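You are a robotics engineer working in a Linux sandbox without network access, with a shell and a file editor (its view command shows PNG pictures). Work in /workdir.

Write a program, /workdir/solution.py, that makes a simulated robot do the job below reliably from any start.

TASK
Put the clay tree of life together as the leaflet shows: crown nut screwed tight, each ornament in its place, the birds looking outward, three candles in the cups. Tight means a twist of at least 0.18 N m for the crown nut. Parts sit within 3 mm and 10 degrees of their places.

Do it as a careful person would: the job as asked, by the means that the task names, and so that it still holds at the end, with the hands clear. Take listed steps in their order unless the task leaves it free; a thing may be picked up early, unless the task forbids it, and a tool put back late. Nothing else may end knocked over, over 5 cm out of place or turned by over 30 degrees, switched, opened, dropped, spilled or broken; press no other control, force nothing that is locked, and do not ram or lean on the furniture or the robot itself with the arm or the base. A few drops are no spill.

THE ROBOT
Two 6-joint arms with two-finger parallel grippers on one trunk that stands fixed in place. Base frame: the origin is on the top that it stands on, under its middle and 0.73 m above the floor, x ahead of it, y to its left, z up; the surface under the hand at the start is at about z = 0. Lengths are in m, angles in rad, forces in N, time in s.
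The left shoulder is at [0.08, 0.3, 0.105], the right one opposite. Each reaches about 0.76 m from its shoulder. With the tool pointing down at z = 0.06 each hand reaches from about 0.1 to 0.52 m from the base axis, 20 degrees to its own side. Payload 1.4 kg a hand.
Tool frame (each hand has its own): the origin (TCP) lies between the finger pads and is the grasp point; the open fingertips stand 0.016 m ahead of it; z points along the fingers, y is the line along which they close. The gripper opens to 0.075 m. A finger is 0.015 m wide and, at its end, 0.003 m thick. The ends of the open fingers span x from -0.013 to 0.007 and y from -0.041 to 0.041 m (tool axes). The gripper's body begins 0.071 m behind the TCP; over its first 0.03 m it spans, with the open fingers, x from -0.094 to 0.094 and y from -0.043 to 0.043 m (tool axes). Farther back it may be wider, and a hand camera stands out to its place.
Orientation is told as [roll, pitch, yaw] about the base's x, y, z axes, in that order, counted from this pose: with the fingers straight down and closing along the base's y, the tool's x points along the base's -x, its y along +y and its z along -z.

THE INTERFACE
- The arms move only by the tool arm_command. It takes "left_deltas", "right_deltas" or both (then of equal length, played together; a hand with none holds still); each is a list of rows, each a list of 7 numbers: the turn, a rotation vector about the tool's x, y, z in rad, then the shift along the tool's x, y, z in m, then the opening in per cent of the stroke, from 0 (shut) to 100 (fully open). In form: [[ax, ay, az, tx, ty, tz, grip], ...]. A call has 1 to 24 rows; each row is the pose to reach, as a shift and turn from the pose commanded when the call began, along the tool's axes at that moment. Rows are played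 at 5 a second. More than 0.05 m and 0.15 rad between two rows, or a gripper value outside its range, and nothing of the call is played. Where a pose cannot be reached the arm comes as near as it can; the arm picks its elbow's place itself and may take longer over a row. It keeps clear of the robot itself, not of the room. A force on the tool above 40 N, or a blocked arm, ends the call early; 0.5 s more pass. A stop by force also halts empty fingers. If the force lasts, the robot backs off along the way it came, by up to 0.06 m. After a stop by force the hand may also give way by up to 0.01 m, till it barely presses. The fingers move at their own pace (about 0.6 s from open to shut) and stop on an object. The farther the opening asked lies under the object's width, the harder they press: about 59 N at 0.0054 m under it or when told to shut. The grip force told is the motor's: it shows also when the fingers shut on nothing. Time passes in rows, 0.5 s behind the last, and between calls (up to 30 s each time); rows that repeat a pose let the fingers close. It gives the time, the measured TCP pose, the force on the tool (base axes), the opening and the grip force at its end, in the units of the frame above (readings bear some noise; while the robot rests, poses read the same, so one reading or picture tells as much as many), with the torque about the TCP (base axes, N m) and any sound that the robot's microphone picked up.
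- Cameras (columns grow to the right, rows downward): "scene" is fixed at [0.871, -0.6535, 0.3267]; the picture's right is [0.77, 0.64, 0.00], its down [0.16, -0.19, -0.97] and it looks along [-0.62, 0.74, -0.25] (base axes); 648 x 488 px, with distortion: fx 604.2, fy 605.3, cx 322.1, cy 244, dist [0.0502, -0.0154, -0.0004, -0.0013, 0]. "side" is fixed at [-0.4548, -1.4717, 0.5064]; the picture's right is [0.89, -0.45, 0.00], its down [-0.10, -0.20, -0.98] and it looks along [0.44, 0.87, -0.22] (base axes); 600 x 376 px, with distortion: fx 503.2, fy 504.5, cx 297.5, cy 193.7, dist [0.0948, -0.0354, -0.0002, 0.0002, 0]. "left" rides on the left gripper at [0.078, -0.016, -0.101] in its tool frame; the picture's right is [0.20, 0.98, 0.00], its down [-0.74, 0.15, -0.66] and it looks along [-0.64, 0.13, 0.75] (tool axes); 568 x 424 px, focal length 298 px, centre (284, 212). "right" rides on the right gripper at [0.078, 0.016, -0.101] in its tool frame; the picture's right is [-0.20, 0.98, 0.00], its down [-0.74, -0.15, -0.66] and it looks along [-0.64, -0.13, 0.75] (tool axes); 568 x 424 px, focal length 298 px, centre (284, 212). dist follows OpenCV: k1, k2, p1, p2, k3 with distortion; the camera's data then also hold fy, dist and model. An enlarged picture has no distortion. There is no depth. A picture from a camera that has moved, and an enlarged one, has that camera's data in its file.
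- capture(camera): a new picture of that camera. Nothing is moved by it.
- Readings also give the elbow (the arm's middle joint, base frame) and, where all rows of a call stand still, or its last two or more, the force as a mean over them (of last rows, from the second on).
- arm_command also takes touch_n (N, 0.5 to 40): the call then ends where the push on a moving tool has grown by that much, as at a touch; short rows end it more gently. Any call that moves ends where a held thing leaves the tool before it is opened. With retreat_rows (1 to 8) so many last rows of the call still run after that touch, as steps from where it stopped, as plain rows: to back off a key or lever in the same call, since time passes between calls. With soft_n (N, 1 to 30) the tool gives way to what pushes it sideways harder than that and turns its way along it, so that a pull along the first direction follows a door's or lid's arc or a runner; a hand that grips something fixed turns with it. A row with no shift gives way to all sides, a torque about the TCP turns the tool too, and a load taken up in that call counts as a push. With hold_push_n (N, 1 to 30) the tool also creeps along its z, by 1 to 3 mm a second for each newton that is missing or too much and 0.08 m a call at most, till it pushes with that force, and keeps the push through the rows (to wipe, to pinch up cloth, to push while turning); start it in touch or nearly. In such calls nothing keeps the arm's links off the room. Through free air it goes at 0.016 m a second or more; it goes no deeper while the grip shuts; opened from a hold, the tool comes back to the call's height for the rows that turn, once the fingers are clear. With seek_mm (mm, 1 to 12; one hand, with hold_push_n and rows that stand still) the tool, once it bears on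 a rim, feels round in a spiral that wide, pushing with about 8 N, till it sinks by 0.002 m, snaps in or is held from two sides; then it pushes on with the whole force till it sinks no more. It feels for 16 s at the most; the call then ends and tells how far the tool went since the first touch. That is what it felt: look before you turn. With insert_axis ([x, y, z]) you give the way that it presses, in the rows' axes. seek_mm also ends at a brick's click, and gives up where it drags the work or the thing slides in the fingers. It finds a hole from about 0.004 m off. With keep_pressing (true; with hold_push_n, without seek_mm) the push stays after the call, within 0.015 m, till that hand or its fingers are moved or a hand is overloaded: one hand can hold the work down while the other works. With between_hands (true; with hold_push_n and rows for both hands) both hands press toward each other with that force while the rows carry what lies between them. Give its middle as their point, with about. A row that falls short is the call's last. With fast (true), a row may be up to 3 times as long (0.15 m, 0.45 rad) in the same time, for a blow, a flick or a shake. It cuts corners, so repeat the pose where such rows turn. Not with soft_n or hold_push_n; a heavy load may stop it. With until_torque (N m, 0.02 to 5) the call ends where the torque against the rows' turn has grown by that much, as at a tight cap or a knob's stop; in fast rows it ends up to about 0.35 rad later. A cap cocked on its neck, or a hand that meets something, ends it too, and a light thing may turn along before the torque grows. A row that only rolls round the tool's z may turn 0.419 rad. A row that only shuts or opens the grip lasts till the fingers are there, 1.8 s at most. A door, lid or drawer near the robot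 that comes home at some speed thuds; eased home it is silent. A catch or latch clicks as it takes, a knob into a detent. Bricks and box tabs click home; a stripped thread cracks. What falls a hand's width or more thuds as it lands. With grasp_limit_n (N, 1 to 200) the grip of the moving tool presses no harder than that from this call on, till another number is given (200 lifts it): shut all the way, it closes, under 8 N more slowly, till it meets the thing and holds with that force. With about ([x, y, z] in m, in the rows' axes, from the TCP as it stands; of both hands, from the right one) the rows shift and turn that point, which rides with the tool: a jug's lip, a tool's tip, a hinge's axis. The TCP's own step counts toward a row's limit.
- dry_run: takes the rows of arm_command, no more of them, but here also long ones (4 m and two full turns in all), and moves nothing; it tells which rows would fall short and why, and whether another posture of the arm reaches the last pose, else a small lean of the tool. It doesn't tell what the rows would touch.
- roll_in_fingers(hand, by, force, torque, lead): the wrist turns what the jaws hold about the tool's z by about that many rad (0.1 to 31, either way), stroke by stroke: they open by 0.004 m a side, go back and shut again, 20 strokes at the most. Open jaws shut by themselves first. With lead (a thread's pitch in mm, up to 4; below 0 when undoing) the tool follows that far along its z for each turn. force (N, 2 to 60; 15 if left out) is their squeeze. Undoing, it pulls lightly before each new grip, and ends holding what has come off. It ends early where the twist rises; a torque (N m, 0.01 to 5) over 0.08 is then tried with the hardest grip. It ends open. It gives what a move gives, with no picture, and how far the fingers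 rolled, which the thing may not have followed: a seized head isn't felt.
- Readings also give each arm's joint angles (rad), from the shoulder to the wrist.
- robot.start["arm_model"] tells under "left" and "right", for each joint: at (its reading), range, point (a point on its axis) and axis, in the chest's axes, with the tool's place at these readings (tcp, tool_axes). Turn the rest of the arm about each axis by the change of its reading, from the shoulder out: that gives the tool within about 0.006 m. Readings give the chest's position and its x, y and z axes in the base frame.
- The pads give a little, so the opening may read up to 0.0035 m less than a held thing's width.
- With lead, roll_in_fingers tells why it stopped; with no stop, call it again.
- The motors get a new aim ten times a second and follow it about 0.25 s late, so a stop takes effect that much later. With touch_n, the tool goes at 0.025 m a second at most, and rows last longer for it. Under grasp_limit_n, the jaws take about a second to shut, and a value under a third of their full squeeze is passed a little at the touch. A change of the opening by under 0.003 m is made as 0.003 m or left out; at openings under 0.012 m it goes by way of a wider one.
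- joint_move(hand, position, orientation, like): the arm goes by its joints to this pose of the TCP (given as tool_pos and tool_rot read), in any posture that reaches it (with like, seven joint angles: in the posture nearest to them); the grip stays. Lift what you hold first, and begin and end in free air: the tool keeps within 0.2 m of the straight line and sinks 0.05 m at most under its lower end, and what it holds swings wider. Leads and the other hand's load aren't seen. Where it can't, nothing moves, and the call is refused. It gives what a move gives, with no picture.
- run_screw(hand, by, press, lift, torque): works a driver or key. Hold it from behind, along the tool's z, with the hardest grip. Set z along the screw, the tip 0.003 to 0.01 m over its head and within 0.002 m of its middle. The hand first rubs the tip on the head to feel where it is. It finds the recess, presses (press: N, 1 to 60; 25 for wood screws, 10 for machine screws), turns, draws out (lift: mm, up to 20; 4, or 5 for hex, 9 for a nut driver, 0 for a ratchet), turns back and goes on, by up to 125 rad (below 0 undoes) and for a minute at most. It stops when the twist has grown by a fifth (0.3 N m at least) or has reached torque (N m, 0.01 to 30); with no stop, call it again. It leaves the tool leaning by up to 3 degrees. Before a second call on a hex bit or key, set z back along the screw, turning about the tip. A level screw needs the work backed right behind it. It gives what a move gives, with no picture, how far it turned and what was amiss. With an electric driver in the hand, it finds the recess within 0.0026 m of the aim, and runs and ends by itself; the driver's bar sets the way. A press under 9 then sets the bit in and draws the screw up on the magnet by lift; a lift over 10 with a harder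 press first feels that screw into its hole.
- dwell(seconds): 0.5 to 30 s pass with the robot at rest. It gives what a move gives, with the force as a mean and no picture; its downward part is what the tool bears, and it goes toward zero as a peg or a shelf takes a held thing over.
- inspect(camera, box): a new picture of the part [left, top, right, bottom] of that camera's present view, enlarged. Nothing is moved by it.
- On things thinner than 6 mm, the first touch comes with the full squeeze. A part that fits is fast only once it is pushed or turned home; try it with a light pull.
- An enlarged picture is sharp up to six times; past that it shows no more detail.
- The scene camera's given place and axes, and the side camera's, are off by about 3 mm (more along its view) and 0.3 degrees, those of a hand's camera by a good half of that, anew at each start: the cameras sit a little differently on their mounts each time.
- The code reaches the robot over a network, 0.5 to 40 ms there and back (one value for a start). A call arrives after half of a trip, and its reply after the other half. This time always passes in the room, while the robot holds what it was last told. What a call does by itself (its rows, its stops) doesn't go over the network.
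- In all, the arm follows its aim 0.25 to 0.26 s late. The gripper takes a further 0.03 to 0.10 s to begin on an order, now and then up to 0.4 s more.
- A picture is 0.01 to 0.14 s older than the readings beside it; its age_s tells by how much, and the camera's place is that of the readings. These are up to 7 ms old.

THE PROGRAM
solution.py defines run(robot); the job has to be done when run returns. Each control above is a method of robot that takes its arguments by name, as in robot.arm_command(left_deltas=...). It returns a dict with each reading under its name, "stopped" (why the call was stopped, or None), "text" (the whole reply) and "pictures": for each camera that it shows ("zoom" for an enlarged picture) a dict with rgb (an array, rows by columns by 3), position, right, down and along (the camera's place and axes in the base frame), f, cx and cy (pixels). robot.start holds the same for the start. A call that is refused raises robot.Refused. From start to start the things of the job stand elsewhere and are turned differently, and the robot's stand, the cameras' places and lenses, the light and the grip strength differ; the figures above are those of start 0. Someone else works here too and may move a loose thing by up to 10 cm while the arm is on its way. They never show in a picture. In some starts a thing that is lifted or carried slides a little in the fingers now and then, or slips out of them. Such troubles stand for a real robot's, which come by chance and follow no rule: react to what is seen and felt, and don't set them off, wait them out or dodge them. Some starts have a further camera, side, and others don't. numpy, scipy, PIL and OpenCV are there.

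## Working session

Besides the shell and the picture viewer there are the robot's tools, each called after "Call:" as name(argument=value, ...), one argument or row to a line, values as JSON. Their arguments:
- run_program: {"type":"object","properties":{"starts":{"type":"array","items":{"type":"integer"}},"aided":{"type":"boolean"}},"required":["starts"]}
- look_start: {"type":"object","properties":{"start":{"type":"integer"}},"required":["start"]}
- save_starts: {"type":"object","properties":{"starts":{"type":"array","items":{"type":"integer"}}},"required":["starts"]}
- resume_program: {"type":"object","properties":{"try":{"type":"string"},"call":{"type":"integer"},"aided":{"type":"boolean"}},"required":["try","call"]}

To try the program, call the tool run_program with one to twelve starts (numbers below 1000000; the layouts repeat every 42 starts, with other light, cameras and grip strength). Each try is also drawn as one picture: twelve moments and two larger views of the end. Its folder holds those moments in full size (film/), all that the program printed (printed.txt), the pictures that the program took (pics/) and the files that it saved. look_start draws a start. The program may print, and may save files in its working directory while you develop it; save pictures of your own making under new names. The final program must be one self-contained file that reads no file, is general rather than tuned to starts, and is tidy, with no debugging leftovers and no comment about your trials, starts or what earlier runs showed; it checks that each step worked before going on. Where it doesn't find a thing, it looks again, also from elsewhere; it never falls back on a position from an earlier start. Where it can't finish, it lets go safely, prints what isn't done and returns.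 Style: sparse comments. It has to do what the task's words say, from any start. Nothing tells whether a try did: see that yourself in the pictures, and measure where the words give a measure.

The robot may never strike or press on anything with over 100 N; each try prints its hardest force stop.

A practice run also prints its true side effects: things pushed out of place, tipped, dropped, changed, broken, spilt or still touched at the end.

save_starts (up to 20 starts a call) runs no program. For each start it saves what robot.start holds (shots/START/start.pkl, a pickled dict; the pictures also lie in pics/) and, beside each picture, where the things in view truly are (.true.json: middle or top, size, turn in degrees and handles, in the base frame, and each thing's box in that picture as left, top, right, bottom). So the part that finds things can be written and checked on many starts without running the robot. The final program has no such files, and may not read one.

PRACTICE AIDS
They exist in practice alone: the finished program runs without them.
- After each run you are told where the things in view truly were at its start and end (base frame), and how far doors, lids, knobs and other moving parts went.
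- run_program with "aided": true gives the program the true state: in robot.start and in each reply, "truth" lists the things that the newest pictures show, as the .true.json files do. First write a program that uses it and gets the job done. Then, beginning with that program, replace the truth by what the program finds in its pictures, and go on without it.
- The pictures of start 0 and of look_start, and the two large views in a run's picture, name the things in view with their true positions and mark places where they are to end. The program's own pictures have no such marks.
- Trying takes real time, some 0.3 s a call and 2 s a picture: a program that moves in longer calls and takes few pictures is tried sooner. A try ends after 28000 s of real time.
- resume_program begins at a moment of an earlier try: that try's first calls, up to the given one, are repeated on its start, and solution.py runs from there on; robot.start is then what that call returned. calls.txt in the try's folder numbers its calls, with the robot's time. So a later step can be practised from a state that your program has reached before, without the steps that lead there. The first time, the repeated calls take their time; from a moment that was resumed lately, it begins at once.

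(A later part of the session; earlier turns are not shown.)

Call:
run_program(
  starts=[43,54,77,118,117,87,139,113,99],
)

```text
start 43: the program ran to its end; ended at 1308 s after 953 calls; force stops 0; side effects: none; picture: runs/040_start43/film.png
truly, at the start (base frame, m): tree foot middle [0.292, -0.06, 0.075], turned 22.0 degrees; long bough middle [0.501, 0.155, 0.031], turned -91.0 degrees; trunk bead middle [0.436, -0.043, 0.018], turned 126.0 degrees; short bough middle [0.439, -0.444, 0.021], turned 97.0 degrees; clay cactus middle [0.441, 0.147, 0.026], turned -102.0 degrees; clay pomegranate middle [0.169, 0.153, 0.02], turned -175.0 degrees; clay flower middle [0.294, 0.377, 0.016], turned -61.0 degrees; clay bird middle [0.332, 0.334, 0.007], turned -153.0 degrees; clay bird middle [0.392, 0.366, 0.007], turned 132.0 degrees; clay flower middle [0.589, 0.18, 0.016], turned -22.0 degrees; clay cactus middle [0.126, 0.057, 0.026], turned 109.0 degrees; clay pomegranate middle [0.39, 0.203, 0.02], turned 58.0 degrees; purple candle middle [0.297, -0.229, 0.034], turned -42.0 degrees; purple candle middle [0.191, -0.478, 0.034], turned -140.0 degrees; purple candle middle [0.216, -0.229, 0.034], turned -172.0 degrees; crown nut middle [0.46, -0.122, 0.017], turned -137.0 degrees
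truly, at the end (base frame, m): tree foot middle [0.312, -0.052, 0.075], turned 30.0 degrees; long bough middle [0.312, -0.052, 0.081], turned -149.0 degrees; trunk bead middle [0.311, -0.053, 0.094], turned 49.0 degrees; short bough middle [0.311, -0.052, 0.133], turned -151.0 degrees; clay cactus middle [0.301, -0.106, 0.047], turned -91.0 degrees; clay pomegranate middle [0.322, 0.002, 0.041], turned 158.0 degrees; clay flower middle [0.235, -0.098, 0.085], turned -149.0 degrees; clay bird middle [0.354, -0.03, 0.163], turned 29.0 degrees; clay bird middle [0.269, -0.075, 0.163], turned -151.0 degrees; clay flower middle [0.388, -0.006, 0.085], turned -74.0 degrees; clay cactus middle [0.364, -0.069, 0.047], turned -45.0 degrees; clay pomegranate middle [0.26, -0.035, 0.041], turned 8.0 degrees; purple candle middle [0.312, -0.053, 0.19], turned 13.0 degrees; purple candle middle [0.196, -0.122, 0.122], turned -10.0 degrees; purple candle middle [0.428, 0.018, 0.122], turned 177.0 degrees; crown nut middle [0.312, -0.052, 0.155], turned -177.0 degrees
The tree of life is put together.
[call 953 t 1308 real 1799] pics 387

start 54: the program ran to its end; ended at 1277 s after 892 calls; force stops 0; side effects: none; picture: runs/040_start54/film.png
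truly, at the start (base frame, m): tree foot middle [0.329, 0.024, 0.075], turned -86.0 degrees; long bough middle [0.471, 0.308, 0.031], turned -85.0 degrees; trunk bead middle [0.392, -0.269, 0.018], turned -40.0 degrees; short bough middle [0.478, -0.112, 0.021], turned -96.0 degrees; clay cactus middle [0.395, 0.345, 0.026], turned -70.0 degrees; clay flower middle [0.5, 0.04, 0.016], turned -86.0 degrees; clay bird middle [0.214, 0.42, 0.007], turned -45.0 degrees; clay bird middle [0.371, 0.491, 0.007], turned -112.0 degrees; clay flower middle [0.165, 0.221, 0.016], turned -71.0 degrees; clay cactus middle [0.19, 0.115, 0.026], turned 180.0 degrees; clay pomegranate middle [0.388, 0.167, 0.02], turned -165.0 degrees; purple candle middle [0.493, -0.329, 0.034], turned -176.0 degrees; purple candle middle [0.349, -0.092, 0.034], turned 37.0 degrees; purple candle middle [0.16, -0.113, 0.034], turned 84.0 degrees; crown nut middle [0.445, 0.066, 0.017], turned -129.0 degrees; ornament holder middle [0.305, 0.265, 0.011], turned -90.0 degrees
truly, at the end (base frame, m): tree foot middle [0.33, 0.025, 0.075], turned -90.0 degrees; long bough middle [0.33, 0.026, 0.081], turned -90.0 degrees; trunk bead middle [0.329, 0.025, 0.094], turned 21.0 degrees; short bough middle [0.33, 0.025, 0.133], turned -90.0 degrees; clay cactus middle [0.371, -0.011, 0.047], turned -91.0 degrees; clay pomegranate middle [0.288, -0.011, 0.041], turned -16.0 degrees; clay flower middle [0.331, -0.065, 0.085], turned -105.0 degrees; clay bird middle [0.33, 0.073, 0.163], turned 90.0 degrees; clay bird middle [0.329, -0.023, 0.163], turned -91.0 degrees; clay flower middle [0.33, 0.116, 0.085], turned -179.0 degrees; clay cactus middle [0.371, 0.061, 0.047], turned -76.0 degrees; clay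 pomegranate middle [0.289, 0.061, 0.041], turned 156.0 degrees; purple candle middle [0.33, -0.11, 0.122], turned -150.0 degrees; purple candle middle [0.329, 0.025, 0.19], turned 101.0 degrees; purple candle middle [0.328, 0.161, 0.122], turned 151.0 degrees; crown nut middle [0.33, 0.025, 0.155], turned -107.0 degrees
The tree of life is put together.
[call 892 t 1277 real 1753] pics 362

start 77: the program ran to its end; ended at 1231 s after 875 calls; force stops 0; side effects: none; picture: runs/040_start77/film.png
truly, at the start (base frame, m): tree foot middle [0.307, 0.025, 0.075], turned -89.0 degrees; long bough middle [0.475, 0.262, 0.031], turned -95.0 degrees; trunk bead middle [0.459, -0.274, 0.018], turned -9.0 degrees; short bough middle [0.439, -0.109, 0.021], turned -166.0 degrees; clay cactus middle [0.135, 0.194, 0.026], turned -169.0 degrees; clay pomegranate middle [0.268, 0.424, 0.02], turned -46.0 degrees; clay flower middle [0.465, -0.015, 0.016], turned -59.0 degrees; clay bird middle [0.34, 0.454, 0.007], turned -121.0 degrees; clay bird middle [0.153, 0.317, 0.007], turned -143.0 degrees; clay flower middle [0.38, 0.209, 0.016], turned -171.0 degrees; clay cactus middle [0.4, 0.344, 0.026], turned 34.0 degrees; clay pomegranate middle [0.172, 0.336, 0.02], turned -19.0 degrees; purple candle middle [0.553, -0.252, 0.034], turned 141.0 degrees; purple candle middle [0.185, 0.048, 0.034], turned -27.0 degrees; purple candle middle [0.174, -0.383, 0.034], turned 48.0 degrees; crown nut middle [0.2, -0.13, 0.017], turned -4.0 degrees
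truly, at the end (base frame, m): tree foot middle [0.31, 0.031, 0.075], turned -115.0 degrees; long bough middle [0.31, 0.031, 0.081], turned 64.0 degrees; trunk bead middle [0.309, 0.031, 0.094], turned 33.0 degrees; short bough middle [0.31, 0.031, 0.133], turned 65.0 degrees; clay cactus middle [0.362, 0.047, 0.047], turned 171.0 degrees; clay pomegranate middle [0.287, 0.081, 0.041], turned 174.0 degrees; clay flower middle [0.272, -0.05, 0.085], turned -71.0 degrees; clay bird middle [0.331, 0.074, 0.163], turned 64.0 degrees; clay bird middle [0.29, -0.012, 0.163], turned -115.0 degrees; clay flower middle [0.349, 0.112, 0.085], turned 93.0 degrees; clay cactus middle [0.332, -0.019, 0.047], turned 5.0 degrees; clay pomegranate middle [0.258, 0.016, 0.041], turned 110.0 degrees; purple candle middle [0.368, 0.153, 0.122], turned 141.0 degrees; purple candle middle [0.309, 0.031, 0.19], turned -17.0 degrees; purple candle middle [0.251, -0.091, 0.122], turned -162.0 degrees; crown nut middle [0.31, 0.031, 0.155], turned -48.0 degrees
The tree of life is put together.
[call 875 t 1231 real 1743] pics 366

start 118: the program ran to its end; ended at 1298 s after 931 calls; force stops 0; side effects: none; picture: runs/040_start118/film.png
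truly, at the start (base frame, m): tree foot middle [0.174, -0.022, 0.075], turned -45.0 degrees; long bough middle [0.37, 0.306, 0.031], turned 90.0 degrees; trunk bead middle [0.326, -0.095, 0.018], turned -34.0 degrees; short bough middle [0.393, -0.381, 0.021], turned -152.0 degrees; clay cactus middle [0.236, 0.385, 0.026], turned 68.0 degrees; clay pomegranate middle [0.349, 0.087, 0.02], turned -7.0 degrees; clay flower middle [0.313, 0.275, 0.016], turned -39.0 degrees; clay bird middle [0.03, 0.109, 0.007], turned 57.0 degrees; clay bird middle [0.321, 0.211, 0.007], turned -36.0 degrees; clay flower middle [0.506, 0.276, 0.016], turned -93.0 degrees; clay cactus middle [0.359, -0.013, 0.026], turned -135.0 degrees; clay pomegranate middle [0.125, -0.181, 0.02], turned 23.0 degrees; purple candle middle [0.342, -0.149, 0.034], turned 50.0 degrees; purple candle middle [0.269, -0.319, 0.034], turned 176.0 degrees; purple candle middle [0.297, -0.185, 0.034], turned 43.0 degrees; crown nut middle [0.351, -0.215, 0.017], turned 76.0 degrees
truly, at the end (base frame, m): tree foot middle [0.235, 0.01, 0.075], turned -109.0 degrees; long bough middle [0.235, 0.01, 0.081], turned 72.0 degrees; trunk bead middle [0.236, 0.01, 0.094], turned -14.0 degrees; short bough middle [0.235, 0.01, 0.133], turned -109.0 degrees; clay cactus middle [0.262, -0.037, 0.047], turned -20.0 degrees; clay pomegranate middle [0.207, 0.058, 0.041], turned 164.0 degrees; clay flower middle [0.208, -0.075, 0.085], turned -92.0 degrees; clay bird middle [0.251, 0.056, 0.163], turned 71.0 degrees; clay bird middle [0.219, -0.037, 0.163], turned -111.0 degrees; clay flower middle [0.263, 0.096, 0.085], turned 177.0 degrees; clay cactus middle [0.285, 0.031, 0.047], turned -169.0 degrees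; clay pomegranate middle [0.185, -0.01, 0.041], turned 162.0 degrees; purple candle middle [0.276, 0.139, 0.122], turned 112.0 degrees; purple candle middle [0.194, -0.118, 0.122], turned -83.0 degrees; purple candle middle [0.235, 0.01, 0.19], turned 81.0 degrees; crown nut middle [0.235, 0.01, 0.155], turned 88.0 degrees
The tree of life is put together.
[call 931 t 1298 real 1854] pics 386

start 117: the program ran to its end; ended at 7169 s after 3946 calls; force stops 0; side effects: tl flower2 on the floor; picture: runs/040_start117/film.png
truly, at the start (base frame, m): tree foot middle [0.329, 0.032, 0.075], turned 179.0 degrees; long bough middle [0.475, 0.309, 0.031], turned -98.0 degrees; trunk bead middle [0.196, 0.073, 0.018], turned -64.0 degrees; short bough middle [0.45, -0.159, 0.021], turned 128.0 degrees; clay cactus middle [0.395, 0.175, 0.026], turned -56.0 degrees; clay pomegranate middle [0.138, 0.285, 0.012], turned -168.0 degrees; clay flower middle [0.421, 0.373, 0.016], turned 100.0 degrees; clay bird middle [0.165, -0.002, 0.007], turned -1.0 degrees; clay bird middle [0.185, 0.368, 0.007], turned -85.0 degrees; clay flower middle [0.127, 0.079, 0.016], turned -57.0 degrees; clay cactus middle [0.446, 0.205, 0.021], turned -114.0 degrees; clay pomegranate middle [0.465, -0.056, 0.02], turned -148.0 degrees; purple candle middle [0.392, -0.39, 0.034], turned 171.0 degrees; purple candle middle [0.42, -0.314, 0.034], turned 109.0 degrees; purple candle middle [0.342, -0.094, 0.034], turned -17.0 degrees; crown nut middle [0.227, -0.386, 0.017], turned 86.0 degrees
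truly, at the end (base frame, m): tree foot middle [0.257, 0.014, 0.075], turned -150.0 degrees; long bough middle [0.257, 0.014, 0.081], turned 30.0 degrees; trunk bead middle [0.258, 0.015, 0.094], turned -133.0 degrees; short bough middle [0.257, 0.014, 0.133], turned -151.0 degrees; clay cactus middle [0.309, -0.003, 0.047], turned -105.0 degrees; clay pomegranate middle [0.206, 0.032, 0.041], turned 62.0 degrees; clay flower middle [0.586, -0.725, -0.714], turned -111.0 degrees; clay bird middle [0.3, 0.038, 0.163], turned 30.0 degrees; clay bird middle [0.215, -0.009, 0.163], turned -151.0 degrees; clay flower middle [0.335, 0.06, 0.085], turned -150.0 degrees; clay cactus middle [0.247, -0.039, 0.047], turned 65.0 degrees; clay pomegranate middle [0.269, 0.068, 0.041], turned 178.0 degrees; purple candle middle [0.374, 0.082, 0.122], turned -97.0 degrees; purple candle middle [0.14, -0.054, 0.122], turned -170.0 degrees; purple candle middle [0.257, 0.014, 0.19], turned 14.0 degrees; crown nut middle [0.257, 0.014, 0.155], turned 127.0 degrees
front right pomegranate: the fingers did not close as they should
front right pomegranate: the arm was stopped
front right pomegranate: the fingers did not close as they should
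front right pomegranate: the pomegranate is not where it was
front right pomegranate: the fingers did not close as they should
front right pomegranate: the fingers did not close as they should
front right pomegranate: the arm was stopped
front right pomegranate: the arm was stopped
front right pomegranate: the arm was stopped
front right pomegranate: the arm was stopped
orange flower: no orange flower is to be found
orange flower: no orange flower is to be found
orange flower: no orange flower is to be found
orange flower: no orange flower is to be found
orange flower: no orange flower is to be found
orange flower: no orange flower is to be found
orange flower: no orange flower is to be found
orange flower: no orange flower is to be found
orange flower: the arm was stopped
orange flower: no orange flower is to be found
orange flower: no orange flower is to be found
orange flower: no orange flower is to be found
orange flower: no orange flower is to be found
Not done: orange flower
[call 3946 t 7169 real 7651] pics 1789

start 87: the program ran to its end; ended at 1258 s after 950 calls; force stops 0; side effects: none; picture: runs/040_start87/film.png
truly, at the start (base frame, m): tree foot middle [0.329, -0.035, 0.075], turned -88.0 degrees; long bough middle [0.502, 0.195, 0.031], turned -90.0 degrees; trunk bead middle [0.441, -0.175, 0.018], turned 179.0 degrees; short bough middle [0.42, -0.315, 0.021], turned 81.0 degrees; clay cactus middle [0.304, 0.408, 0.026], turned -92.0 degrees; clay pomegranate middle [0.419, 0.182, 0.02], turned 93.0 degrees; clay flower middle [0.173, 0.163, 0.016], turned 164.0 degrees; clay bird middle [0.489, -0.007, 0.007], turned -144.0 degrees; clay bird middle [0.19, 0.213, 0.007], turned -81.0 degrees; clay flower middle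 [0.423, 0.095, 0.016], turned 51.0 degrees; clay cactus middle [0.128, -0.026, 0.026], turned -178.0 degrees; clay pomegranate middle [0.442, -0.09, 0.02], turned 128.0 degrees; purple candle middle [0.11, -0.179, 0.034], turned -123.0 degrees; purple candle middle [0.527, -0.411, 0.034], turned -179.0 degrees; purple candle middle [0.181, -0.368, 0.034], turned -100.0 degrees; crown nut middle [0.186, -0.049, 0.017], turned 5.0 degrees
truly, at the end (base frame, m): tree foot middle [0.33, -0.03, 0.075], turned -110.0 degrees; long bough middle [0.331, -0.03, 0.081], turned -109.0 degrees; trunk bead middle [0.329, -0.03, 0.094], turned 171.0 degrees; short bough middle [0.33, -0.029, 0.133], turned 70.0 degrees; clay cactus middle [0.381, -0.009, 0.047], turned -125.0 degrees; clay pomegranate middle [0.28, -0.05, 0.041], turned 46.0 degrees; clay flower middle [0.301, -0.115, 0.085], turned 145.0 degrees; clay bird middle [0.347, 0.017, 0.163], turned 74.0 degrees; clay bird middle [0.314, -0.074, 0.163], turned -110.0 degrees; clay flower middle [0.36, 0.055, 0.085], turned 40.0 degrees; clay cactus middle [0.357, -0.078, 0.047], turned 116.0 degrees; clay pomegranate middle [0.304, 0.018, 0.041], turned -173.0 degrees; purple candle middle [0.331, -0.03, 0.19], turned -39.0 degrees; purple candle middle [0.375, 0.098, 0.122], turned -114.0 degrees; purple candle middle [0.285, -0.157, 0.122], turned -10.0 degrees; crown nut middle [0.33, -0.03, 0.155], turned -21.0 degrees
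The tree of life is put together.
[call 950 t 1258 real 1800] pics 397

start 139: the program ran to its end; ended at 1461 s after 1043 calls; force stops 0; side effects: none; picture: runs/040_start139/film.png
truly, at the start (base frame, m): tree foot middle [0.341, -0.344, 0.075], turned -103.0 degrees; long bough middle [0.463, 0.021, 0.031], turned 87.0 degrees; trunk bead middle [0.09, -0.574, 0.018], turned 141.0 degrees; short bough middle [0.491, -0.468, 0.021], turned -103.0 degrees; clay cactus middle [0.111, 0.106, 0.026], turned 8.0 degrees; clay pomegranate middle [0.166, -0.077, 0.02], turned -77.0 degrees; clay flower middle [0.143, -0.143, 0.016], turned 40.0 degrees; clay bird middle [0.382, 0.012, 0.007], turned 25.0 degrees; clay bird middle [0.389, -0.071, 0.007], turned 87.0 degrees; clay flower middle [0.192, 0.038, 0.016], turned 88.0 degrees; clay cactus middle [0.084, -0.095, 0.026], turned 179.0 degrees; clay pomegranate middle [0.123, -0.023, 0.02], turned 166.0 degrees; purple candle middle [0.419, -0.493, 0.034], turned -108.0 degrees; purple candle middle [0.431, -0.208, 0.034], turned 46.0 degrees; purple candle middle [0.208, -0.623, 0.034], turned 170.0 degrees; crown nut middle [0.489, -0.233, 0.017], turned -128.0 degrees
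truly, at the end (base frame, m): tree foot middle [0.345, -0.249, 0.075], turned -140.0 degrees; long bough middle [0.344, -0.249, 0.081], turned 41.0 degrees; trunk bead middle [0.344, -0.248, 0.094], turned -123.0 degrees; short bough middle [0.345, -0.249, 0.133], turned 40.0 degrees; clay cactus middle [0.344, -0.303, 0.047], turned -50.0 degrees; clay pomegranate middle [0.346, -0.195, 0.041], turned -59.0 degrees; clay flower middle [0.276, -0.308, 0.085], turned 55.0 degrees; clay bird middle [0.382, -0.218, 0.163], turned 40.0 degrees; clay bird middle [0.308, -0.28, 0.163], turned -141.0 degrees; clay flower middle [0.412, -0.19, 0.085], turned 40.0 degrees; clay cactus middle [0.399, -0.257, 0.047], turned 115.0 degrees; clay pomegranate middle [0.291, -0.24, 0.041], turned 89.0 degrees; purple candle middle [0.446, -0.161, 0.122], turned -52.0 degrees; purple candle middle [0.345, -0.249, 0.19], turned 45.0 degrees; purple candle middle [0.242, -0.337, 0.122], turned -156.0 degrees; crown nut middle [0.345, -0.249, 0.155], turned 135.0 degrees
teal bird: the fingers did not close as they should
The tree of life is put together.
[call 1043 t 1461 real 1912] pics 425

start 113: the program ran to its end; ended at 1276 s after 913 calls; force stops 0; side effects: none; picture: runs/040_start113/film.png
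truly, at the start (base frame, m): tree foot middle [0.285, 0.038, 0.075], turned -102.0 degrees; long bough middle [0.475, 0.275, 0.031], turned -88.0 degrees; trunk bead middle [0.256, -0.439, 0.018], turned 48.0 degrees; short bough middle [0.179, -0.125, 0.021], turned -54.0 degrees; clay cactus middle [0.399, 0.371, 0.026], turned -98.0 degrees; clay pomegranate middle [0.091, 0.166, 0.02], turned 24.0 degrees; clay flower middle [0.324, 0.409, 0.016], turned -33.0 degrees; clay bird middle [0.328, -0.102, 0.007], turned -93.0 degrees; clay bird middle [0.408, 0.247, 0.007], turned -165.0 degrees; clay flower middle [0.247, 0.395, 0.016], turned -176.0 degrees; clay cactus middle [0.557, 0.33, 0.026], turned 146.0 degrees; clay pomegranate middle [0.48, 0.082, 0.02], turned -44.0 degrees; purple candle middle [0.411, -0.213, 0.034], turned 150.0 degrees; purple candle middle [0.283, -0.408, 0.009], turned -4.0 degrees; purple candle middle [0.404, -0.276, 0.034], turned 1.0 degrees; crown nut middle [0.482, -0.248, 0.017], turned -86.0 degrees
truly, at the end (base frame, m): tree foot middle [0.289, 0.042, 0.075], turned -124.0 degrees; long bough middle [0.289, 0.043, 0.081], turned -126.0 degrees; trunk bead middle [0.288, 0.042, 0.094], turned 72.0 degrees; short bough middle [0.289, 0.043, 0.133], turned -125.0 degrees; clay cactus middle [0.343, 0.049, 0.047], turned -94.0 degrees; clay pomegranate middle [0.234, 0.035, 0.041], turned -84.0 degrees; clay flower middle [0.236, -0.03, 0.085], turned 128.0 degrees; clay bird middle [0.317, 0.082, 0.163], turned 55.0 degrees; clay bird middle [0.26, 0.003, 0.163], turned -125.0 degrees; clay flower middle [0.342, 0.115, 0.085], turned -36.0 degrees; clay cactus middle [0.303, -0.011, 0.047], turned 116.0 degrees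; clay pomegranate middle [0.274, 0.095, 0.041], turned -128.0 degrees; purple candle middle [0.288, 0.042, 0.19], turned -149.0 degrees; purple candle middle [0.209, -0.067, 0.122], turned -96.0 degrees; purple candle middle [0.368, 0.152, 0.122], turned 35.0 degrees; crown nut middle [0.289, 0.042, 0.155], turned -87.0 degrees
The tree of life is put together.
[call 913 t 1276 real 1801] pics 386

start 99: the program ran to its end; ended at 1318 s after 918 calls; force stops 0; side effects: none; picture: runs/040_start99/film.png
truly, at the start (base frame, m): tree foot middle [0.325, 0.073, 0.075], turned -167.0 degrees; long bough middle [0.476, 0.395, 0.031], turned -90.0 degrees; trunk bead middle [0.428, 0.208, 0.018], turned 174.0 degrees; short bough middle [0.442, -0.289, 0.021], turned -113.0 degrees; clay pomegranate middle [0.152, 0.193, 0.02], turned 39.0 degrees; clay flower middle [0.423, 0.378, 0.016], turned -31.0 degrees; clay bird middle [0.526, 0.067, 0.007], turned -147.0 degrees; clay bird middle [0.363, 0.563, 0.007], turned -179.0 degrees; clay flower middle [0.158, 0.046, 0.016], turned -51.0 degrees; clay cactus middle [0.246, 0.192, 0.026], turned 1.0 degrees; clay pomegranate middle [0.117, 0.479, 0.02], turned -18.0 degrees; purple candle middle [0.491, -0.09, 0.034], turned -99.0 degrees; purple candle middle [0.25, -0.301, 0.034], turned -86.0 degrees; purple candle middle [0.359, -0.041, 0.034], turned -177.0 degrees; crown nut middle [0.212, -0.072, 0.017], turned 161.0 degrees; ornament holder middle [0.305, 0.365, 0.011], turned -90.0 degrees
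truly, at the end (base frame, m): tree foot middle [0.273, 0.037, 0.075], turned -108.0 degrees; long bough middle [0.273, 0.037, 0.081], turned 73.0 degrees; trunk bead middle [0.272, 0.038, 0.094], turned 116.0 degrees; short bough middle [0.273, 0.037, 0.133], turned -108.0 degrees; clay cactus middle [0.301, -0.01, 0.047], turned -93.0 degrees; clay pomegranate middle [0.245, 0.084, 0.041], turned -145.0 degrees; clay flower middle [0.247, -0.049, 0.085], turned -137.0 degrees; clay bird middle [0.289, 0.083, 0.163], turned 72.0 degrees; clay bird middle [0.259, -0.01, 0.163], turned -108.0 degrees; clay flower middle [0.301, 0.123, 0.085], turned -91.0 degrees; clay cactus middle [0.324, 0.059, 0.047], turned 28.0 degrees; clay pomegranate middle [0.223, 0.015, 0.041], turned 109.0 degrees; purple candle middle [0.233, -0.092, 0.122], turned -79.0 degrees; purple candle middle [0.315, 0.166, 0.122], turned -59.0 degrees; purple candle middle [0.273, 0.037, 0.19], turned -178.0 degrees; crown nut middle [0.273, 0.037, 0.155], turned 73.0 degrees
short bough: the short bough is not where it was
The tree of life is put together.
[call 918 t 1318 real 1845] pics 381
```

```bash
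cd /workdir && grep -n "^[A-Z]\|carry\|!!" runs/040_start117/log.txt | cut -c1-230 | head -90
```

```text
1:BEGIN foot [call 2 t 0 real 3]
88:STAND_FOOT foot [call 110 t 156 real 198]
90:FILL foot [call 110 t 156 real 210]
91:  carry foot [330.4  29.8  74.5] tilt 0 left cost 0.7 w 9.000000000000002 in part 20 on table 20 -> foot [288.   0.  -0.] [call 110 t 156 real 212]
104:STAND_FOOT foot [call 129 t 190 real 244]
120:FILL front left pomegranate [call 149 t 241 real 287]
121:  carry pomegranate [467.5 -61.9  22.1] tilt 0 left cost 1.15 w 28.0 in part 40 on table 40 -> front left pomegranate [255.2  46.9  21.6] [call 149 t 241 real 288]
150:FILL front right pomegranate [call 180 t 274 real 329]
151:  carry pomegranate [140.5 285.7  13.1] tilt 68 left cost 11.09 w 32.0 in part 60 on table 15 -> free spot [ 243.9 -192.9    4.9] [call 180 t 274 real 374]
155:  !! TROUBLE Trouble the fingers did not close as they should ['fill', 'carry', 'take', 'pinch', 'pinch'] [call 190 t 319 real 400]
157:RECOVER front right pomegranate [call 192 t 322 real 402]
161:FILL front right pomegranate [call 199 t 332 real 411]
162:  carry pomegranate [142.5 283.   13.1] tilt 68 left cost 12.2 w 32.0 in part 56 on table 33 -> free spot [ 161.5 -203.2    4.9] [call 199 t 332 real 464]
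165:   !! REACH 206 left hand out of reach, approached as far as the arm can: row 3 (row 3: the arm would meet the robot's body; short by 0.006 m and 0.0 rad)
167:  !! TROUBLE Trouble the arm was stopped ['carry', 'take', '__enter__', 'hand_at', 'follow_up'] [call 207 t 375 real 492]
168:RECOVER front right pomegranate [call 209 t 378 real 494]
173:FILL front right pomegranate [call 218 t 393 real 507]
174:  carry pomegranate [141.6 277.1  13.1] tilt 68 left cost 13.23 w 32.0 in part 60 on table 8 -> free spot [ 197.4 -202.2    4.9] [call 218 t 393 real 556]
178:  !! TROUBLE Trouble the fingers did not close as they should ['fill', 'carry', 'take', 'pinch', 'pinch'] [call 226 t 432 real 580]
180:RECOVER front right pomegranate [call 228 t 435 real 582]
185:FILL front right pomegranate [call 237 t 446 real 592]
186:  carry pomegranate [141.1 278.1  13.1] tilt 68 left cost 14.8 w 30.0 in part 51 on table 31 -> free spot [ 180.9 -194.9    4.9] [call 237 t 446 real 640]
188:  !! TROUBLE Trouble the pomegranate is not where it was ['carry', 'take', '__enter__', 'hand_at', 'locate'] [call 239 t 479 real 659]
189:RECOVER front right pomegranate [call 239 t 479 real 659]
197:FILL front right pomegranate [call 253 t 501 real 676]
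198:  carry pomegranate [116.4 258.8  13.1] tilt 68 left cost 17.45 w 32.0 in part 54 on table 14 -> free spot [ 209.8 -136.8    4.9] [call 253 t 501 real 720]
202:  !! TROUBLE Trouble the fingers did not close as they should ['fill', 'carry', 'take', 'pinch', 'pinch'] [call 263 t 545 real 747]
204:RECOVER front right pomegranate [call 265 t 548 real 750]
208:FILL front right pomegranate [call 272 t 557 real 757]
209:  carry pomegranate [118.1 256.7  13.1] tilt 68 left cost 19.24 w 32.0 in part 58 on table 25 -> free spot [ 216.  -142.6    4.9] [call 272 t 557 real 800]
213:  !! TROUBLE Trouble the fingers did not close as they should ['fill', 'carry', 'take', 'pinch', 'pinch'] [call 279 t 595 real 820]
215:RECOVER front right pomegranate [call 281 t 597 real 821]
220:FILL front right pomegranate [call 290 t 609 real 830]
221:  carry pomegranate [117.9 255.7  13.1] tilt 68 left cost 16.99 w 32.0 in part 59 on table 37 -> free spot [ 232.2 -167.     4.9] [call 290 t 609 real 868]
226:   !! REACH 300 left hand out of reach, approached as far as the arm can: row 1 (row 1: the arm would meet the robot's body; short by 0.005 m and 0.0 rad)
227:  !! TROUBLE Trouble the arm was stopped ['carry', 'take', 'bear', 'follow_up'] [call 301 t 653 real 897]
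228:RECOVER front right pomegranate [call 301 t 653 real 897]
229:   !! REACH 304 left hand out of reach, approached as far as the arm can: row 1 (row 1: the arm would meet the robot's body; short by 0.022 m and 0.017 rad)
230:  !! TROUBLE Trouble the arm was stopped ['work', 'recover', 'withdraw', 'travel', 'follow_up'] [call 305 t 657 real 902]
231:RECOVER front right pomegranate [call 305 t 657 real 902]
232:   !! REACH 308 left hand out of reach, approached as far as the arm can: row 1 (row 1: the arm would meet the robot's body; short by 0.02 m and 0.0 rad)
233:  !! TROUBLE Trouble the arm was stopped ['work', 'recover', 'withdraw', 'travel', 'follow_up'] [call 309 t 661 real 906]
234:RECOVER front right pomegranate [call 309 t 661 real 906]
235:   !! REACH 312 left hand out of reach, approached as far as the arm can: row 1 (row 1: the arm would meet the robot's body; short by 0.021 m and 0.0 rad)
236:  !! TROUBLE Trouble the arm was stopped ['work', 'recover', 'withdraw', 'travel', 'follow_up'] [call 313 t 665 real 911]
237:RECOVER front right pomegranate [call 313 t 665 real 911]
252:FILL front right pomegranate [call 336 t 702 real 954]
253:  carry pomegranate [ 168.6 -118.9   13.1] tilt 68 right cost 2.28 w 28.0 in part 50 on table 18 -> front right pomegranate [236.8 -22.7  21.6] [call 336 t 702 real 955]
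282:FILL back left cactus [call 363 t 736 real 993]
283:  carry cactus [398.3 174.2  27.1] tilt 0 left cost 1.22 w 24.5 in part 10 on table 10 -> back left cactus [334.5  25.9  21.6] [call 363 t 736 real 993]
312:FILL back right cactus [call 395 t 773 real 1030]
313:  carry cactus [447.5 202.2  20.7] tilt 128 left cost 8.66 w 24.0 in part 99 on table 30 -> free spot [ 143.5 -146.    13.3] [call 395 t 773 real 1059]
329:FILL back right cactus [call 418 t 834 real 1104]
330:  carry cactus [ 169.8 -139.5   12.8] tilt 91 right cost 4.12 w 24.5 in part 60 on table 31 -> back right cactus [316.  -43.7  21.6] [call 418 t 834 real 1104]
359:FILL long bough [call 449 t 875 real 1151]
360:  carry long bough [477.9 306.6  31.4] tilt 0 left cost 2.35 w 7.0 in part 30 on table 30 -> long bough [285.6   1.6  50.5] [call 449 t 875 real 1152]
393:FILL pink flower [call 480 t 917 real 1202]
394:  carry pink flower [127.9  77.4  17.7] tilt 0 left cost 0.9 w 29.500000000000004 in part 20 on table 20 -> pink flower [310.2  88.2  69. ] [call 480 t 917 real 1203]
427:FILL orange flower [call 510 t 949 real 1240]
428:  carry orange flower [424.  369.2  17.7] tilt 180 left cost 12.71 w 30.0 in part 150 on table 30 -> free spot [415.2 121.6  28.3] [call 510 t 949 real 1296]
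444:FILL orange flower [call 535 t 1016 real 1343]
445:  carry orange flower [390.1 121.   10.8] tilt 59 left cost 7.83 w 29.500000000000004 in part 60 on table 1 -> free spot [169.1 158.3   1.7] [call 535 t 1016 real 1348]
457:   !! STOP 550 stopped in row 4 (left hand): the force on the tool changed by as much as was asked; the commanded pose now lies on the row's line, as far along as the tool got
462:FILL orange flower [call 558 t 1051 real 1383]
463:  carry orange flower [177.  171.9  10.8] tilt 59 left cost 3.61 w 29.500000000000004 in part 40 on table 20 -> orange flower [261.1 -85.   69. ] [call 558 t 1051 real 1383]
496:FILL bead [call 588 t 1087 real 1430]
497:  carry bead [197.  71.  18.] tilt 0 left cost 1.15 w 34.0 in part 30 on table 30 -> bead [286.1   3.3  76.3] [call 588 t 1087 real 1430]
531:FILL short bough [call 619 t 1120 real 1469]
532:  carry short bough [ 450.3 -162.2   20.8] tilt 0 right cost 1.64 w 33.2 in part 20 on table 20 -> short bough [286.1   3.3 112.2] [call 619 t 1120 real 1469]
562:FILL crown nut [call 651 t 1163 real 1526]
563:  carry crown nut [ 226.1 -388.7   17. ] tilt 0 right cost 1.02 w 30.0 in part 30 on table 30 -> crown nut [286.1   3.3 144. ] [call 651 t 1163 real 1526]
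595:SCREW crown nut [call 683 t 1203 real 1571]
853:FILL teal bird [call 881 t 1526 real 2289]
854:  carry teal bird [169.6  -3.4   7.2] tilt 90 left cost 4.21 w 8.6 in part 62 on table 40 -> teal bird [304.6  35.2 138.7] [call 881 t 1526 real 2289]
863:   !! SOUND 897 heard: thud
869:    !! SLID 39.7
918:  !! TROUBLE Trouble the teal bird does not go in ['fill', 'carry', 'insert'] [call 949 t 1606 real 2406]
945:STRAIGHTEN teal bird [call 976 t 1642 real 2464]
955:STRAIGHTEN teal bird [call 992 t 1665 real 2495]
965:STRAIGHTEN teal bird [call 1007 t 1685 real 2518]
975:FILL yellow bird [call 1020 t 1698 real 2533]
976:  carry yellow bird [188.7 361.6   7.2] tilt 90 left cost 3.35 w 8.6 in part 76 on table 20 -> yellow bird [214.3 -12.7 138.7] [call 1020 t 1698 real 2533]
1005:STRAIGHTEN yellow bird [call 1047 t 1735 real 2587]
1015:FILL top candle [call 1062 t 1757 real 2613]
1016:  carry candle [342.6 -96.6  34. ] tilt 0 right cost 0.85 w 18.000000000000004 in part 30 on table 30 -> top candle [259.9  13.7 156.5] [call 1062 t 1757 real 2614]
1045:FILL left candle [call 1090 t 1786 real 2648]
1046:  carry candle [ 390.7 -393.6   34. ] tilt 0 right cost 1.64 w 18.000000000000004 in part 50 on table 50 -> left candle [376.5  77.9  88.5] [call 1090 t 1786 real 2649]
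1079:FILL right candle [call 1124 t 1822 real 2694]
1080:  carry candle [ 418.5 -319.4   34. ] tilt 0 right cost 1.07 w 18.000000000000004 in part 30 on table 30 -> right candle [138.  -53.8  88.5] [call 1124 t 1822 real 2695]
1109:REVIEW foot [call 1155 t 1857 real 2743]
```

View /workdir/runs/040_start117/film.png

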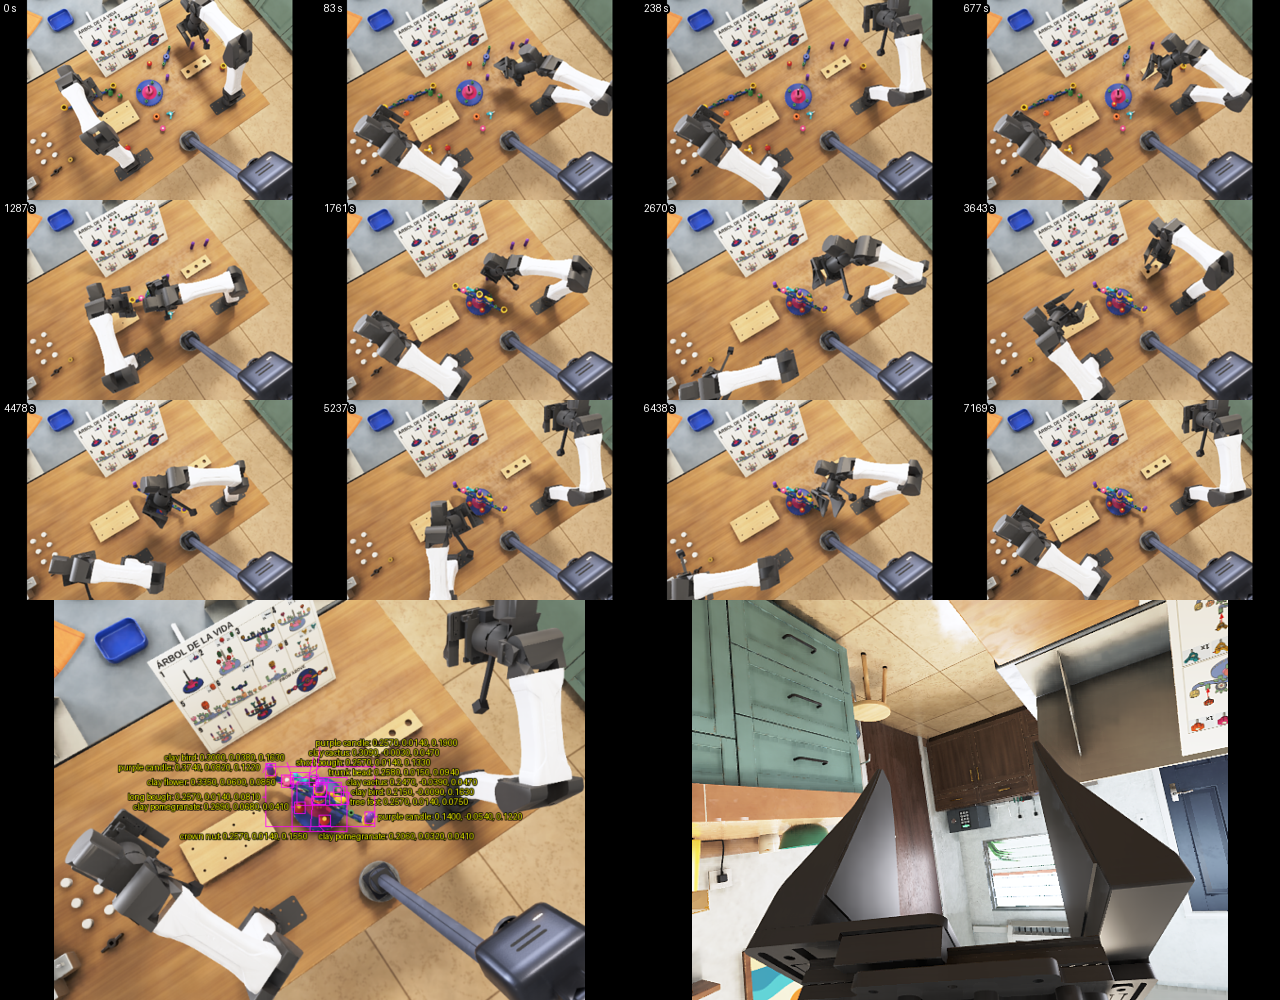

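```bash
cd /workdir && sed -n 820,925p runs/040_start117/log.txt | cut -c1-200; grep -n "^ *\(89[0-9]\|88[0-9]\|90[0-4]\)\b" runs/040_start117/calls.txt | cut -c1-200
```

```text
       anchored short bough 1 0.64 deg [ 0.  -0.1 -0.1] mm [-0.1  0.1  0.8]  c862
       anchored short bough 1 0.71 deg [ 0.  -0.2 -0. ] mm [-0.7  0.9  1.1]  c862
       thread_left crown nut 2 0.69 deg [1.5 0.3 0. ] mm [-0.5 -1.1 -0.3] d376 c862
    thread left 0.27 [call 862 t 1508 real 2216]
    pinch 30.0 -> 29.0 13.3
       follow_crown short bough 1 0.76 deg [-0.  -0.1 -0.2] mm [-0.7 -0.   0.9] d378 c865
       anchored short bough 1 0.65 deg [ 0.  -0.1  0. ] mm [-0.  -0.   0.9]  c865
    dots 0.119 7.2 tree -125.1 [259.6   5.5]
    swivel -11 off [-2.8  0.6  2.1] F [0.7, -1.7, 3.3] T [0.06, -0.07, 0.13] z 162.6
       follow_crown short bough 1 0.74 deg [-0.1  0.1 -0.1] mm [-1.9  0.9  0.6] d379 c867
       anchored short bough 1 0.66 deg [-0.1  0.2 -0. ] mm [0.1 0.1 0.6]  c867
    dots 0.114 0.4 tree -125.1 [257.7   6.4]
    pinch 30.0 -> 28.3 49.4
    swivel -23 off [-2.7  0.9  4.3] F [-1.0, -6.1, 8.4] T [0.13, -0.31, 0.09] z 161.8
       follow_crown short bough 1 0.78 deg [-0.3  0.1 -0.1] mm [-0.1 -0.4  0.1] d380 c870
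       anchored short bough 1 0.69 deg [-0.3  0.1  0. ] mm [0.  0.1 0.1]  c870
    dots 0.111 -9.5 tree -125.2 [257.5   5.9]
    swivel -34 off [-3.4  2.1  4.4] F [-0.9, -3.8, 5.2] T [0.1, -0.15, 0.24] z 161.9
       follow_crown short bough 1 0.8 deg [-0.3 -0.  -2.2] mm [-0.7  1.1  0.3] d381 c872
       anchored short bough 1 0.73 deg [-0.4 -0.   0. ] mm [-0.   0.2  0.3]  c872
    dots 0.101 17.6 tree -127.4 [256.8   6.9]
    swivel -45 off [-2.6  3.7  4.5] F [-1.1, -0.6, 5.0] T [0.0, -0.12, 0.39] z 162.0
       follow_crown short bough 1 0.81 deg [-0.1  0.2 -3.8] mm [-0.7  0.9  1. ] d382 c874
       anchored short bough 1 0.74 deg [-0.2  0.2  0. ] mm [0.1 0.  1. ]  c874
    dots 0.081 10.4 tree -131.3 [256.1   7.8]
    swivel -57 off [-1.8  4.7  4.4] F [-0.7, -0.8, 2.8] T [-0.09, -0.02, 0.47] z 161.9
       follow_crown short bough 1 0.76 deg [ -0.1   0.1 -10.2] mm [0.7 1.4 1. ] d383 c876
       anchored short bough 1 0.69 deg [-0.1  0.2 -0. ] mm [0.2 0.3 1. ]  c876
    dots 0.094 9.8 tree -141.5 [256.7   9.1]
    swivel -68 off [0.4 5.5 4.5] F [-0.3, -2.0, 0.2] T [-0.02, -0.11, 0.45] z 162.0
       follow_crown short bough 1 0.75 deg [ -0.2   0.1 -10.5] mm [2.  1.8 0.8] d384 c878
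       anchored short bough 1 0.67 deg [-0.1  0.   0. ] mm [0.3 0.4 0.8]  c878
    dots 0.107 9.4 tree -152.0 [258.7  10.8]
FILL teal bird [call 881 t 1526 real 2289]
  carry teal bird [169.6  -3.4   7.2] tilt 90 left cost 4.21 w 8.6 in part 62 on table 40 -> teal bird [304.6  35.2 138.7] [call 881 t 1526 real 2289]
       locate teal bird 1 0.81 deg [ 0.1 -0.  11. ] mm [-1.1  2.2  0.1] d385 c884
       locate teal bird 2 0.72 deg [0.1 0.  0.2] mm [-0.3  0.7 -0. ] d386 c887
       locate teal bird 2 0.65 deg [ 0.1 -0.   0.6] mm [0.1 0.  0.2] d387 c891
    pinch 8.6 -> 8.5 36.5
    bear 25.0 off [ 1.6 -8.5  3.4] tilt 2.8 F [0.2, -0.9, -0.6] w 8.5
       fit_load teal bird 1 0.72 deg [ 0.6  0.1 -1.9] mm [ 1.5 -2.1  1.1] d388 c896
       fit_load teal bird 1 0.61 deg [ 0.3  0.1 -1.3] mm [ 0.2 -1.4  1.4] d389 c896
    insert [call 896 t 1546 real 2309]
   !! SOUND 897 heard: thud
    post 2 [-170.3 -218.4   42.6] own [-31.1 123.1 133.3] [call 899 t 1557 real 2324]
       follow_host short bough 2 0.69 deg [-0.  -0.   1.1] mm [-2.   4.1  0.5]  c901
       anchored short bough 1 0.75 deg [ 0.  -0.1  0.4] mm [ 1.9  0.2 -0. ]  c901
       anchored short bough 1 0.66 deg [-0.1 -0.   0.1] mm [-0.6 -2.2  1.8]  c901
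       fit_load teal bird 2 0.16 deg [-2.9 -0.5  5. ] mm [ 8.3 -2.3  6.2] d390 c901
    !! SLID 39.7
    bear 18.5 off [-11.   16.6 -16. ] tilt 18.9 F [-1.6, 0.3, -0.8] w 8.5
       anchored short bough 1 0.68 deg [-0.  -0.   0.2] mm [ 1.8 -1.2  0.5]  c905
       anchored short bough 1 0.69 deg [ 0.  -0.1  0.1] mm [ 0.4 -1.   1.3]  c905
       fit_load teal bird 2 0.7 deg [ 2.7 -3.   3.8] mm [-0.2  1.6 -1.8] d392 c905
    bear 18.5 off [-19.1  21.8 -17.8] tilt 25.1 F [-0.7, 0.1, -0.5] w 8.5
       anchored short bough 1 0.74 deg [-0.1  0.   0.3] mm [ 1.9 -1.3  0.9]  c908
       anchored short bough 1 0.67 deg [ 0.  -0.1  0.1] mm [ 0.5 -1.1  1.3]  c908
       fit_load teal bird 2 0.69 deg [-0.2 -0.  -0. ] mm [ 0.3  1.  -0.4] d394 c908
    bear 17.0 off [-18.2  21.1 -16.3] tilt 25.0 F [-0.6, 0.4, -0.2] w 8.5
    descend [call 912 t 1573 real 2350]
    bear 10.0 off [-21.5  22.8 -18.7] tilt 25.6 F [-0.5, 0.5, 1.3] w 8.5
       anchored short bough 1 0.71 deg [ 0.  -0.2  0.3] mm [ 2.6 -1.2  0.8]  c915
       anchored short bough 1 0.7 deg [ 0.  -0.1  0.1] mm [ 0.6 -1.   1.2]  c915
       fit_load teal bird 2 0.71 deg [ 0.   0.2 -0.5] mm [0.3 1.  0.3] d396 c915
    bear 28.3 off [-0.2  0.4 -0.3] tilt 0.4 F [-1.3, -0.4, -1.3] w 8.5
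    bear 18.5 off [-20.8  21.5 -18.1] tilt 25.3 F [-0.6, 0.4, 0.6] w 8.5
       anchored short bough 1 0.75 deg [ 0.  -0.1  0.3] mm [ 2.  -1.9  0.6]  c919
       anchored short bough 1 0.65 deg [ 0.  -0.2  0.1] mm [ 0.7 -0.8  1.2]  c919
       fit_load teal bird 2 0.69 deg [-0.6 -0.1  0.7] mm [0.5 0.5 0.1] d398 c919
    bear 17.0 off [-20.6  22.3 -18.2] tilt 25.2 F [0.2, -0.7, 0.0] w 8.5
    descend [call 923 t 1583 real 2365]
    bear 10.0 off [-19.6  21.7 -18.9] tilt 25.1 F [0.5, -0.8, 0.8] w 8.5
       anchored short bough 1 0.71 deg [ 0.  -0.1  0.2] mm [ 2. -1.  1.]  c926
       anchored short bough 1 0.67 deg [ 0.  -0.1  0.1] mm [ 0.6 -1.3  1.3]  c926
       fit_load teal bird 2 0.71 deg [ 0.5 -0.2 -0.5] mm [ 0.2 -0.  -0.1] d400 c926
    bear 29.0 off [ 1.  -1.1 -0.4] tilt 0.4 F [-1.6, 1.0, -0.8] w 8.5
    bear 18.5 off [-20.7  22.3 -19. ] tilt 25.3 F [-0.2, -0.3, 1.5] w 8.5
       anchored short bough 1 0.75 deg [ 0.  -0.1  0.3] mm [ 2.5 -1.5  0.8]  c930
       anchored short bough 1 0.64 deg [ 0.  -0.1  0. ] mm [ 0.9 -0.9  1.2]  c930
       fit_load teal bird 2 0.7 deg [-0.7 -0.1  0.4] mm [-0.3  0.4  0.2] d402 c930
    bear 17.0 off [-20.   20.8 -18.2] tilt 25.0 F [-0.4, 0.7, -0.8] w 8.5
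    descend [call 934 t 1593 real 2382]
    bear 10.0 off [-21.8  22.5 -19. ] tilt 25.5 F [0.2, 1.2, 1.2] w 8.5
       anchored short bough 1 0.7 deg [-0.  -0.1  0.2] mm [ 2.4 -1.2  0.8]  c937
       anchored short bough 1 0.67 deg [ 0.  -0.1  0.1] mm [ 0.8 -1.2  1.2]  c937
       fit_load teal bird 2 0.7 deg [ 0.1  0.  -0.3] mm [ 0.9  1.  -0. ] d404 c937
    bear 29.0 off [0.4 0.2 0.5] tilt 0.2 F [-1.2, -0.1, -0.9] w 8.5
    bear 18.5 off [-21.6  22.2 -18.1] tilt 26.1 F [0.0, -0.1, 1.0] w 8.5
       anchored short bough 1 0.73 deg [ 0.1 -0.1  0.3] mm [ 2.4 -1.4  0.9]  c941
       anchored short bough 1 0.65 deg [ 0.1 -0.1  0.1] mm [ 0.7 -1.4  1.3]  c941
       fit_load teal bird 2 0.68 deg [-0.6 -0.   0.5] mm [ 0.  -0.2 -0.2] d406 c941
    bear 17.0 off [-21.6  21.9 -18.6] tilt 25.5 F [-0.9, 0.8, -0.4] w 8.5
    descend [call 945 t 1603 real 2400]
    bear 10.0 off [-20.4  22.1 -18. ] tilt 25.4 F [-0.3, -0.1, 0.8] w 8.5
       anchored short bough 1 0.7 deg [ 0.  -0.1  0.2] mm [ 2.1 -1.4  0.7]  c948
       anchored short bough 1 0.7 deg [ 0.  -0.1  0. ] mm [ 0.8 -1.4  1.2]  c948
       fit_load teal bird 2 0.72 deg [ 0.2 -0.  -0.3] mm [1.  1.3 0.7] d408 c948
    bear 27.3 off [1.1 0.  0.5] tilt 0.2 F [-2.3, 0.3, -1.4] w 8.5
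  !! TROUBLE Trouble the teal bird does not go in ['fill', 'carry', 'insert'] [call 949 t 1606 real 2406]
    find_foot [call 952 t 1614 real 2415]
      disc 0.58 [256.  16.   0.]
       spot_foot foot 1 0.66 deg [0.1 0.2 0.2] mm [-0.4 -0.8  1.2] d410 c955
       fit_load teal bird 1 0.78 deg [-1.   0.2  1.9] mm [ 1.3  2.  -1.7] d411 c956
       fit_load teal bird 1 0.73 deg [-0.4 -0.   0.8] mm [-0.6  0.9 -1. ] d412 c956
    insert [call 956 t 1617 real 2429]
    post 2 [-121.4 -159.9   28.5] own [-10.  134.7 109.2] [call 959 t 1630 real 2442]
880:880 1524.6 s arm_command
881:881 1526.2 s arm_command
882:882 1529.9 s arm_command
883:883 1534.1 s arm_command
884:884 1534.1 s inspect
885:885 1536.1 s arm_command
886:886 1537.5 s arm_command
887:887 1537.5 s inspect
888:888 1538.5 s arm_command
889:889 1539.4 s arm_command
890:890 1541.0 s arm_command
891:891 1541.0 s inspect
892:892 1542.0 s arm_command
893:893 1543.1 s arm_command
894:894 1544.7 s arm_command
895:895 1546.1 s arm_command
896:896 1546.1 s inspect
897:897 1552.0 s arm_command
898:898 1552.7 s arm_command
899:899 1556.6 s arm_command
900:900 1556.6 s inspect
901:901 1556.6 s inspect
902:902 1563.3 s arm_command
903:903 1566.0 s arm_command
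904:904 1566.0 s inspect
```

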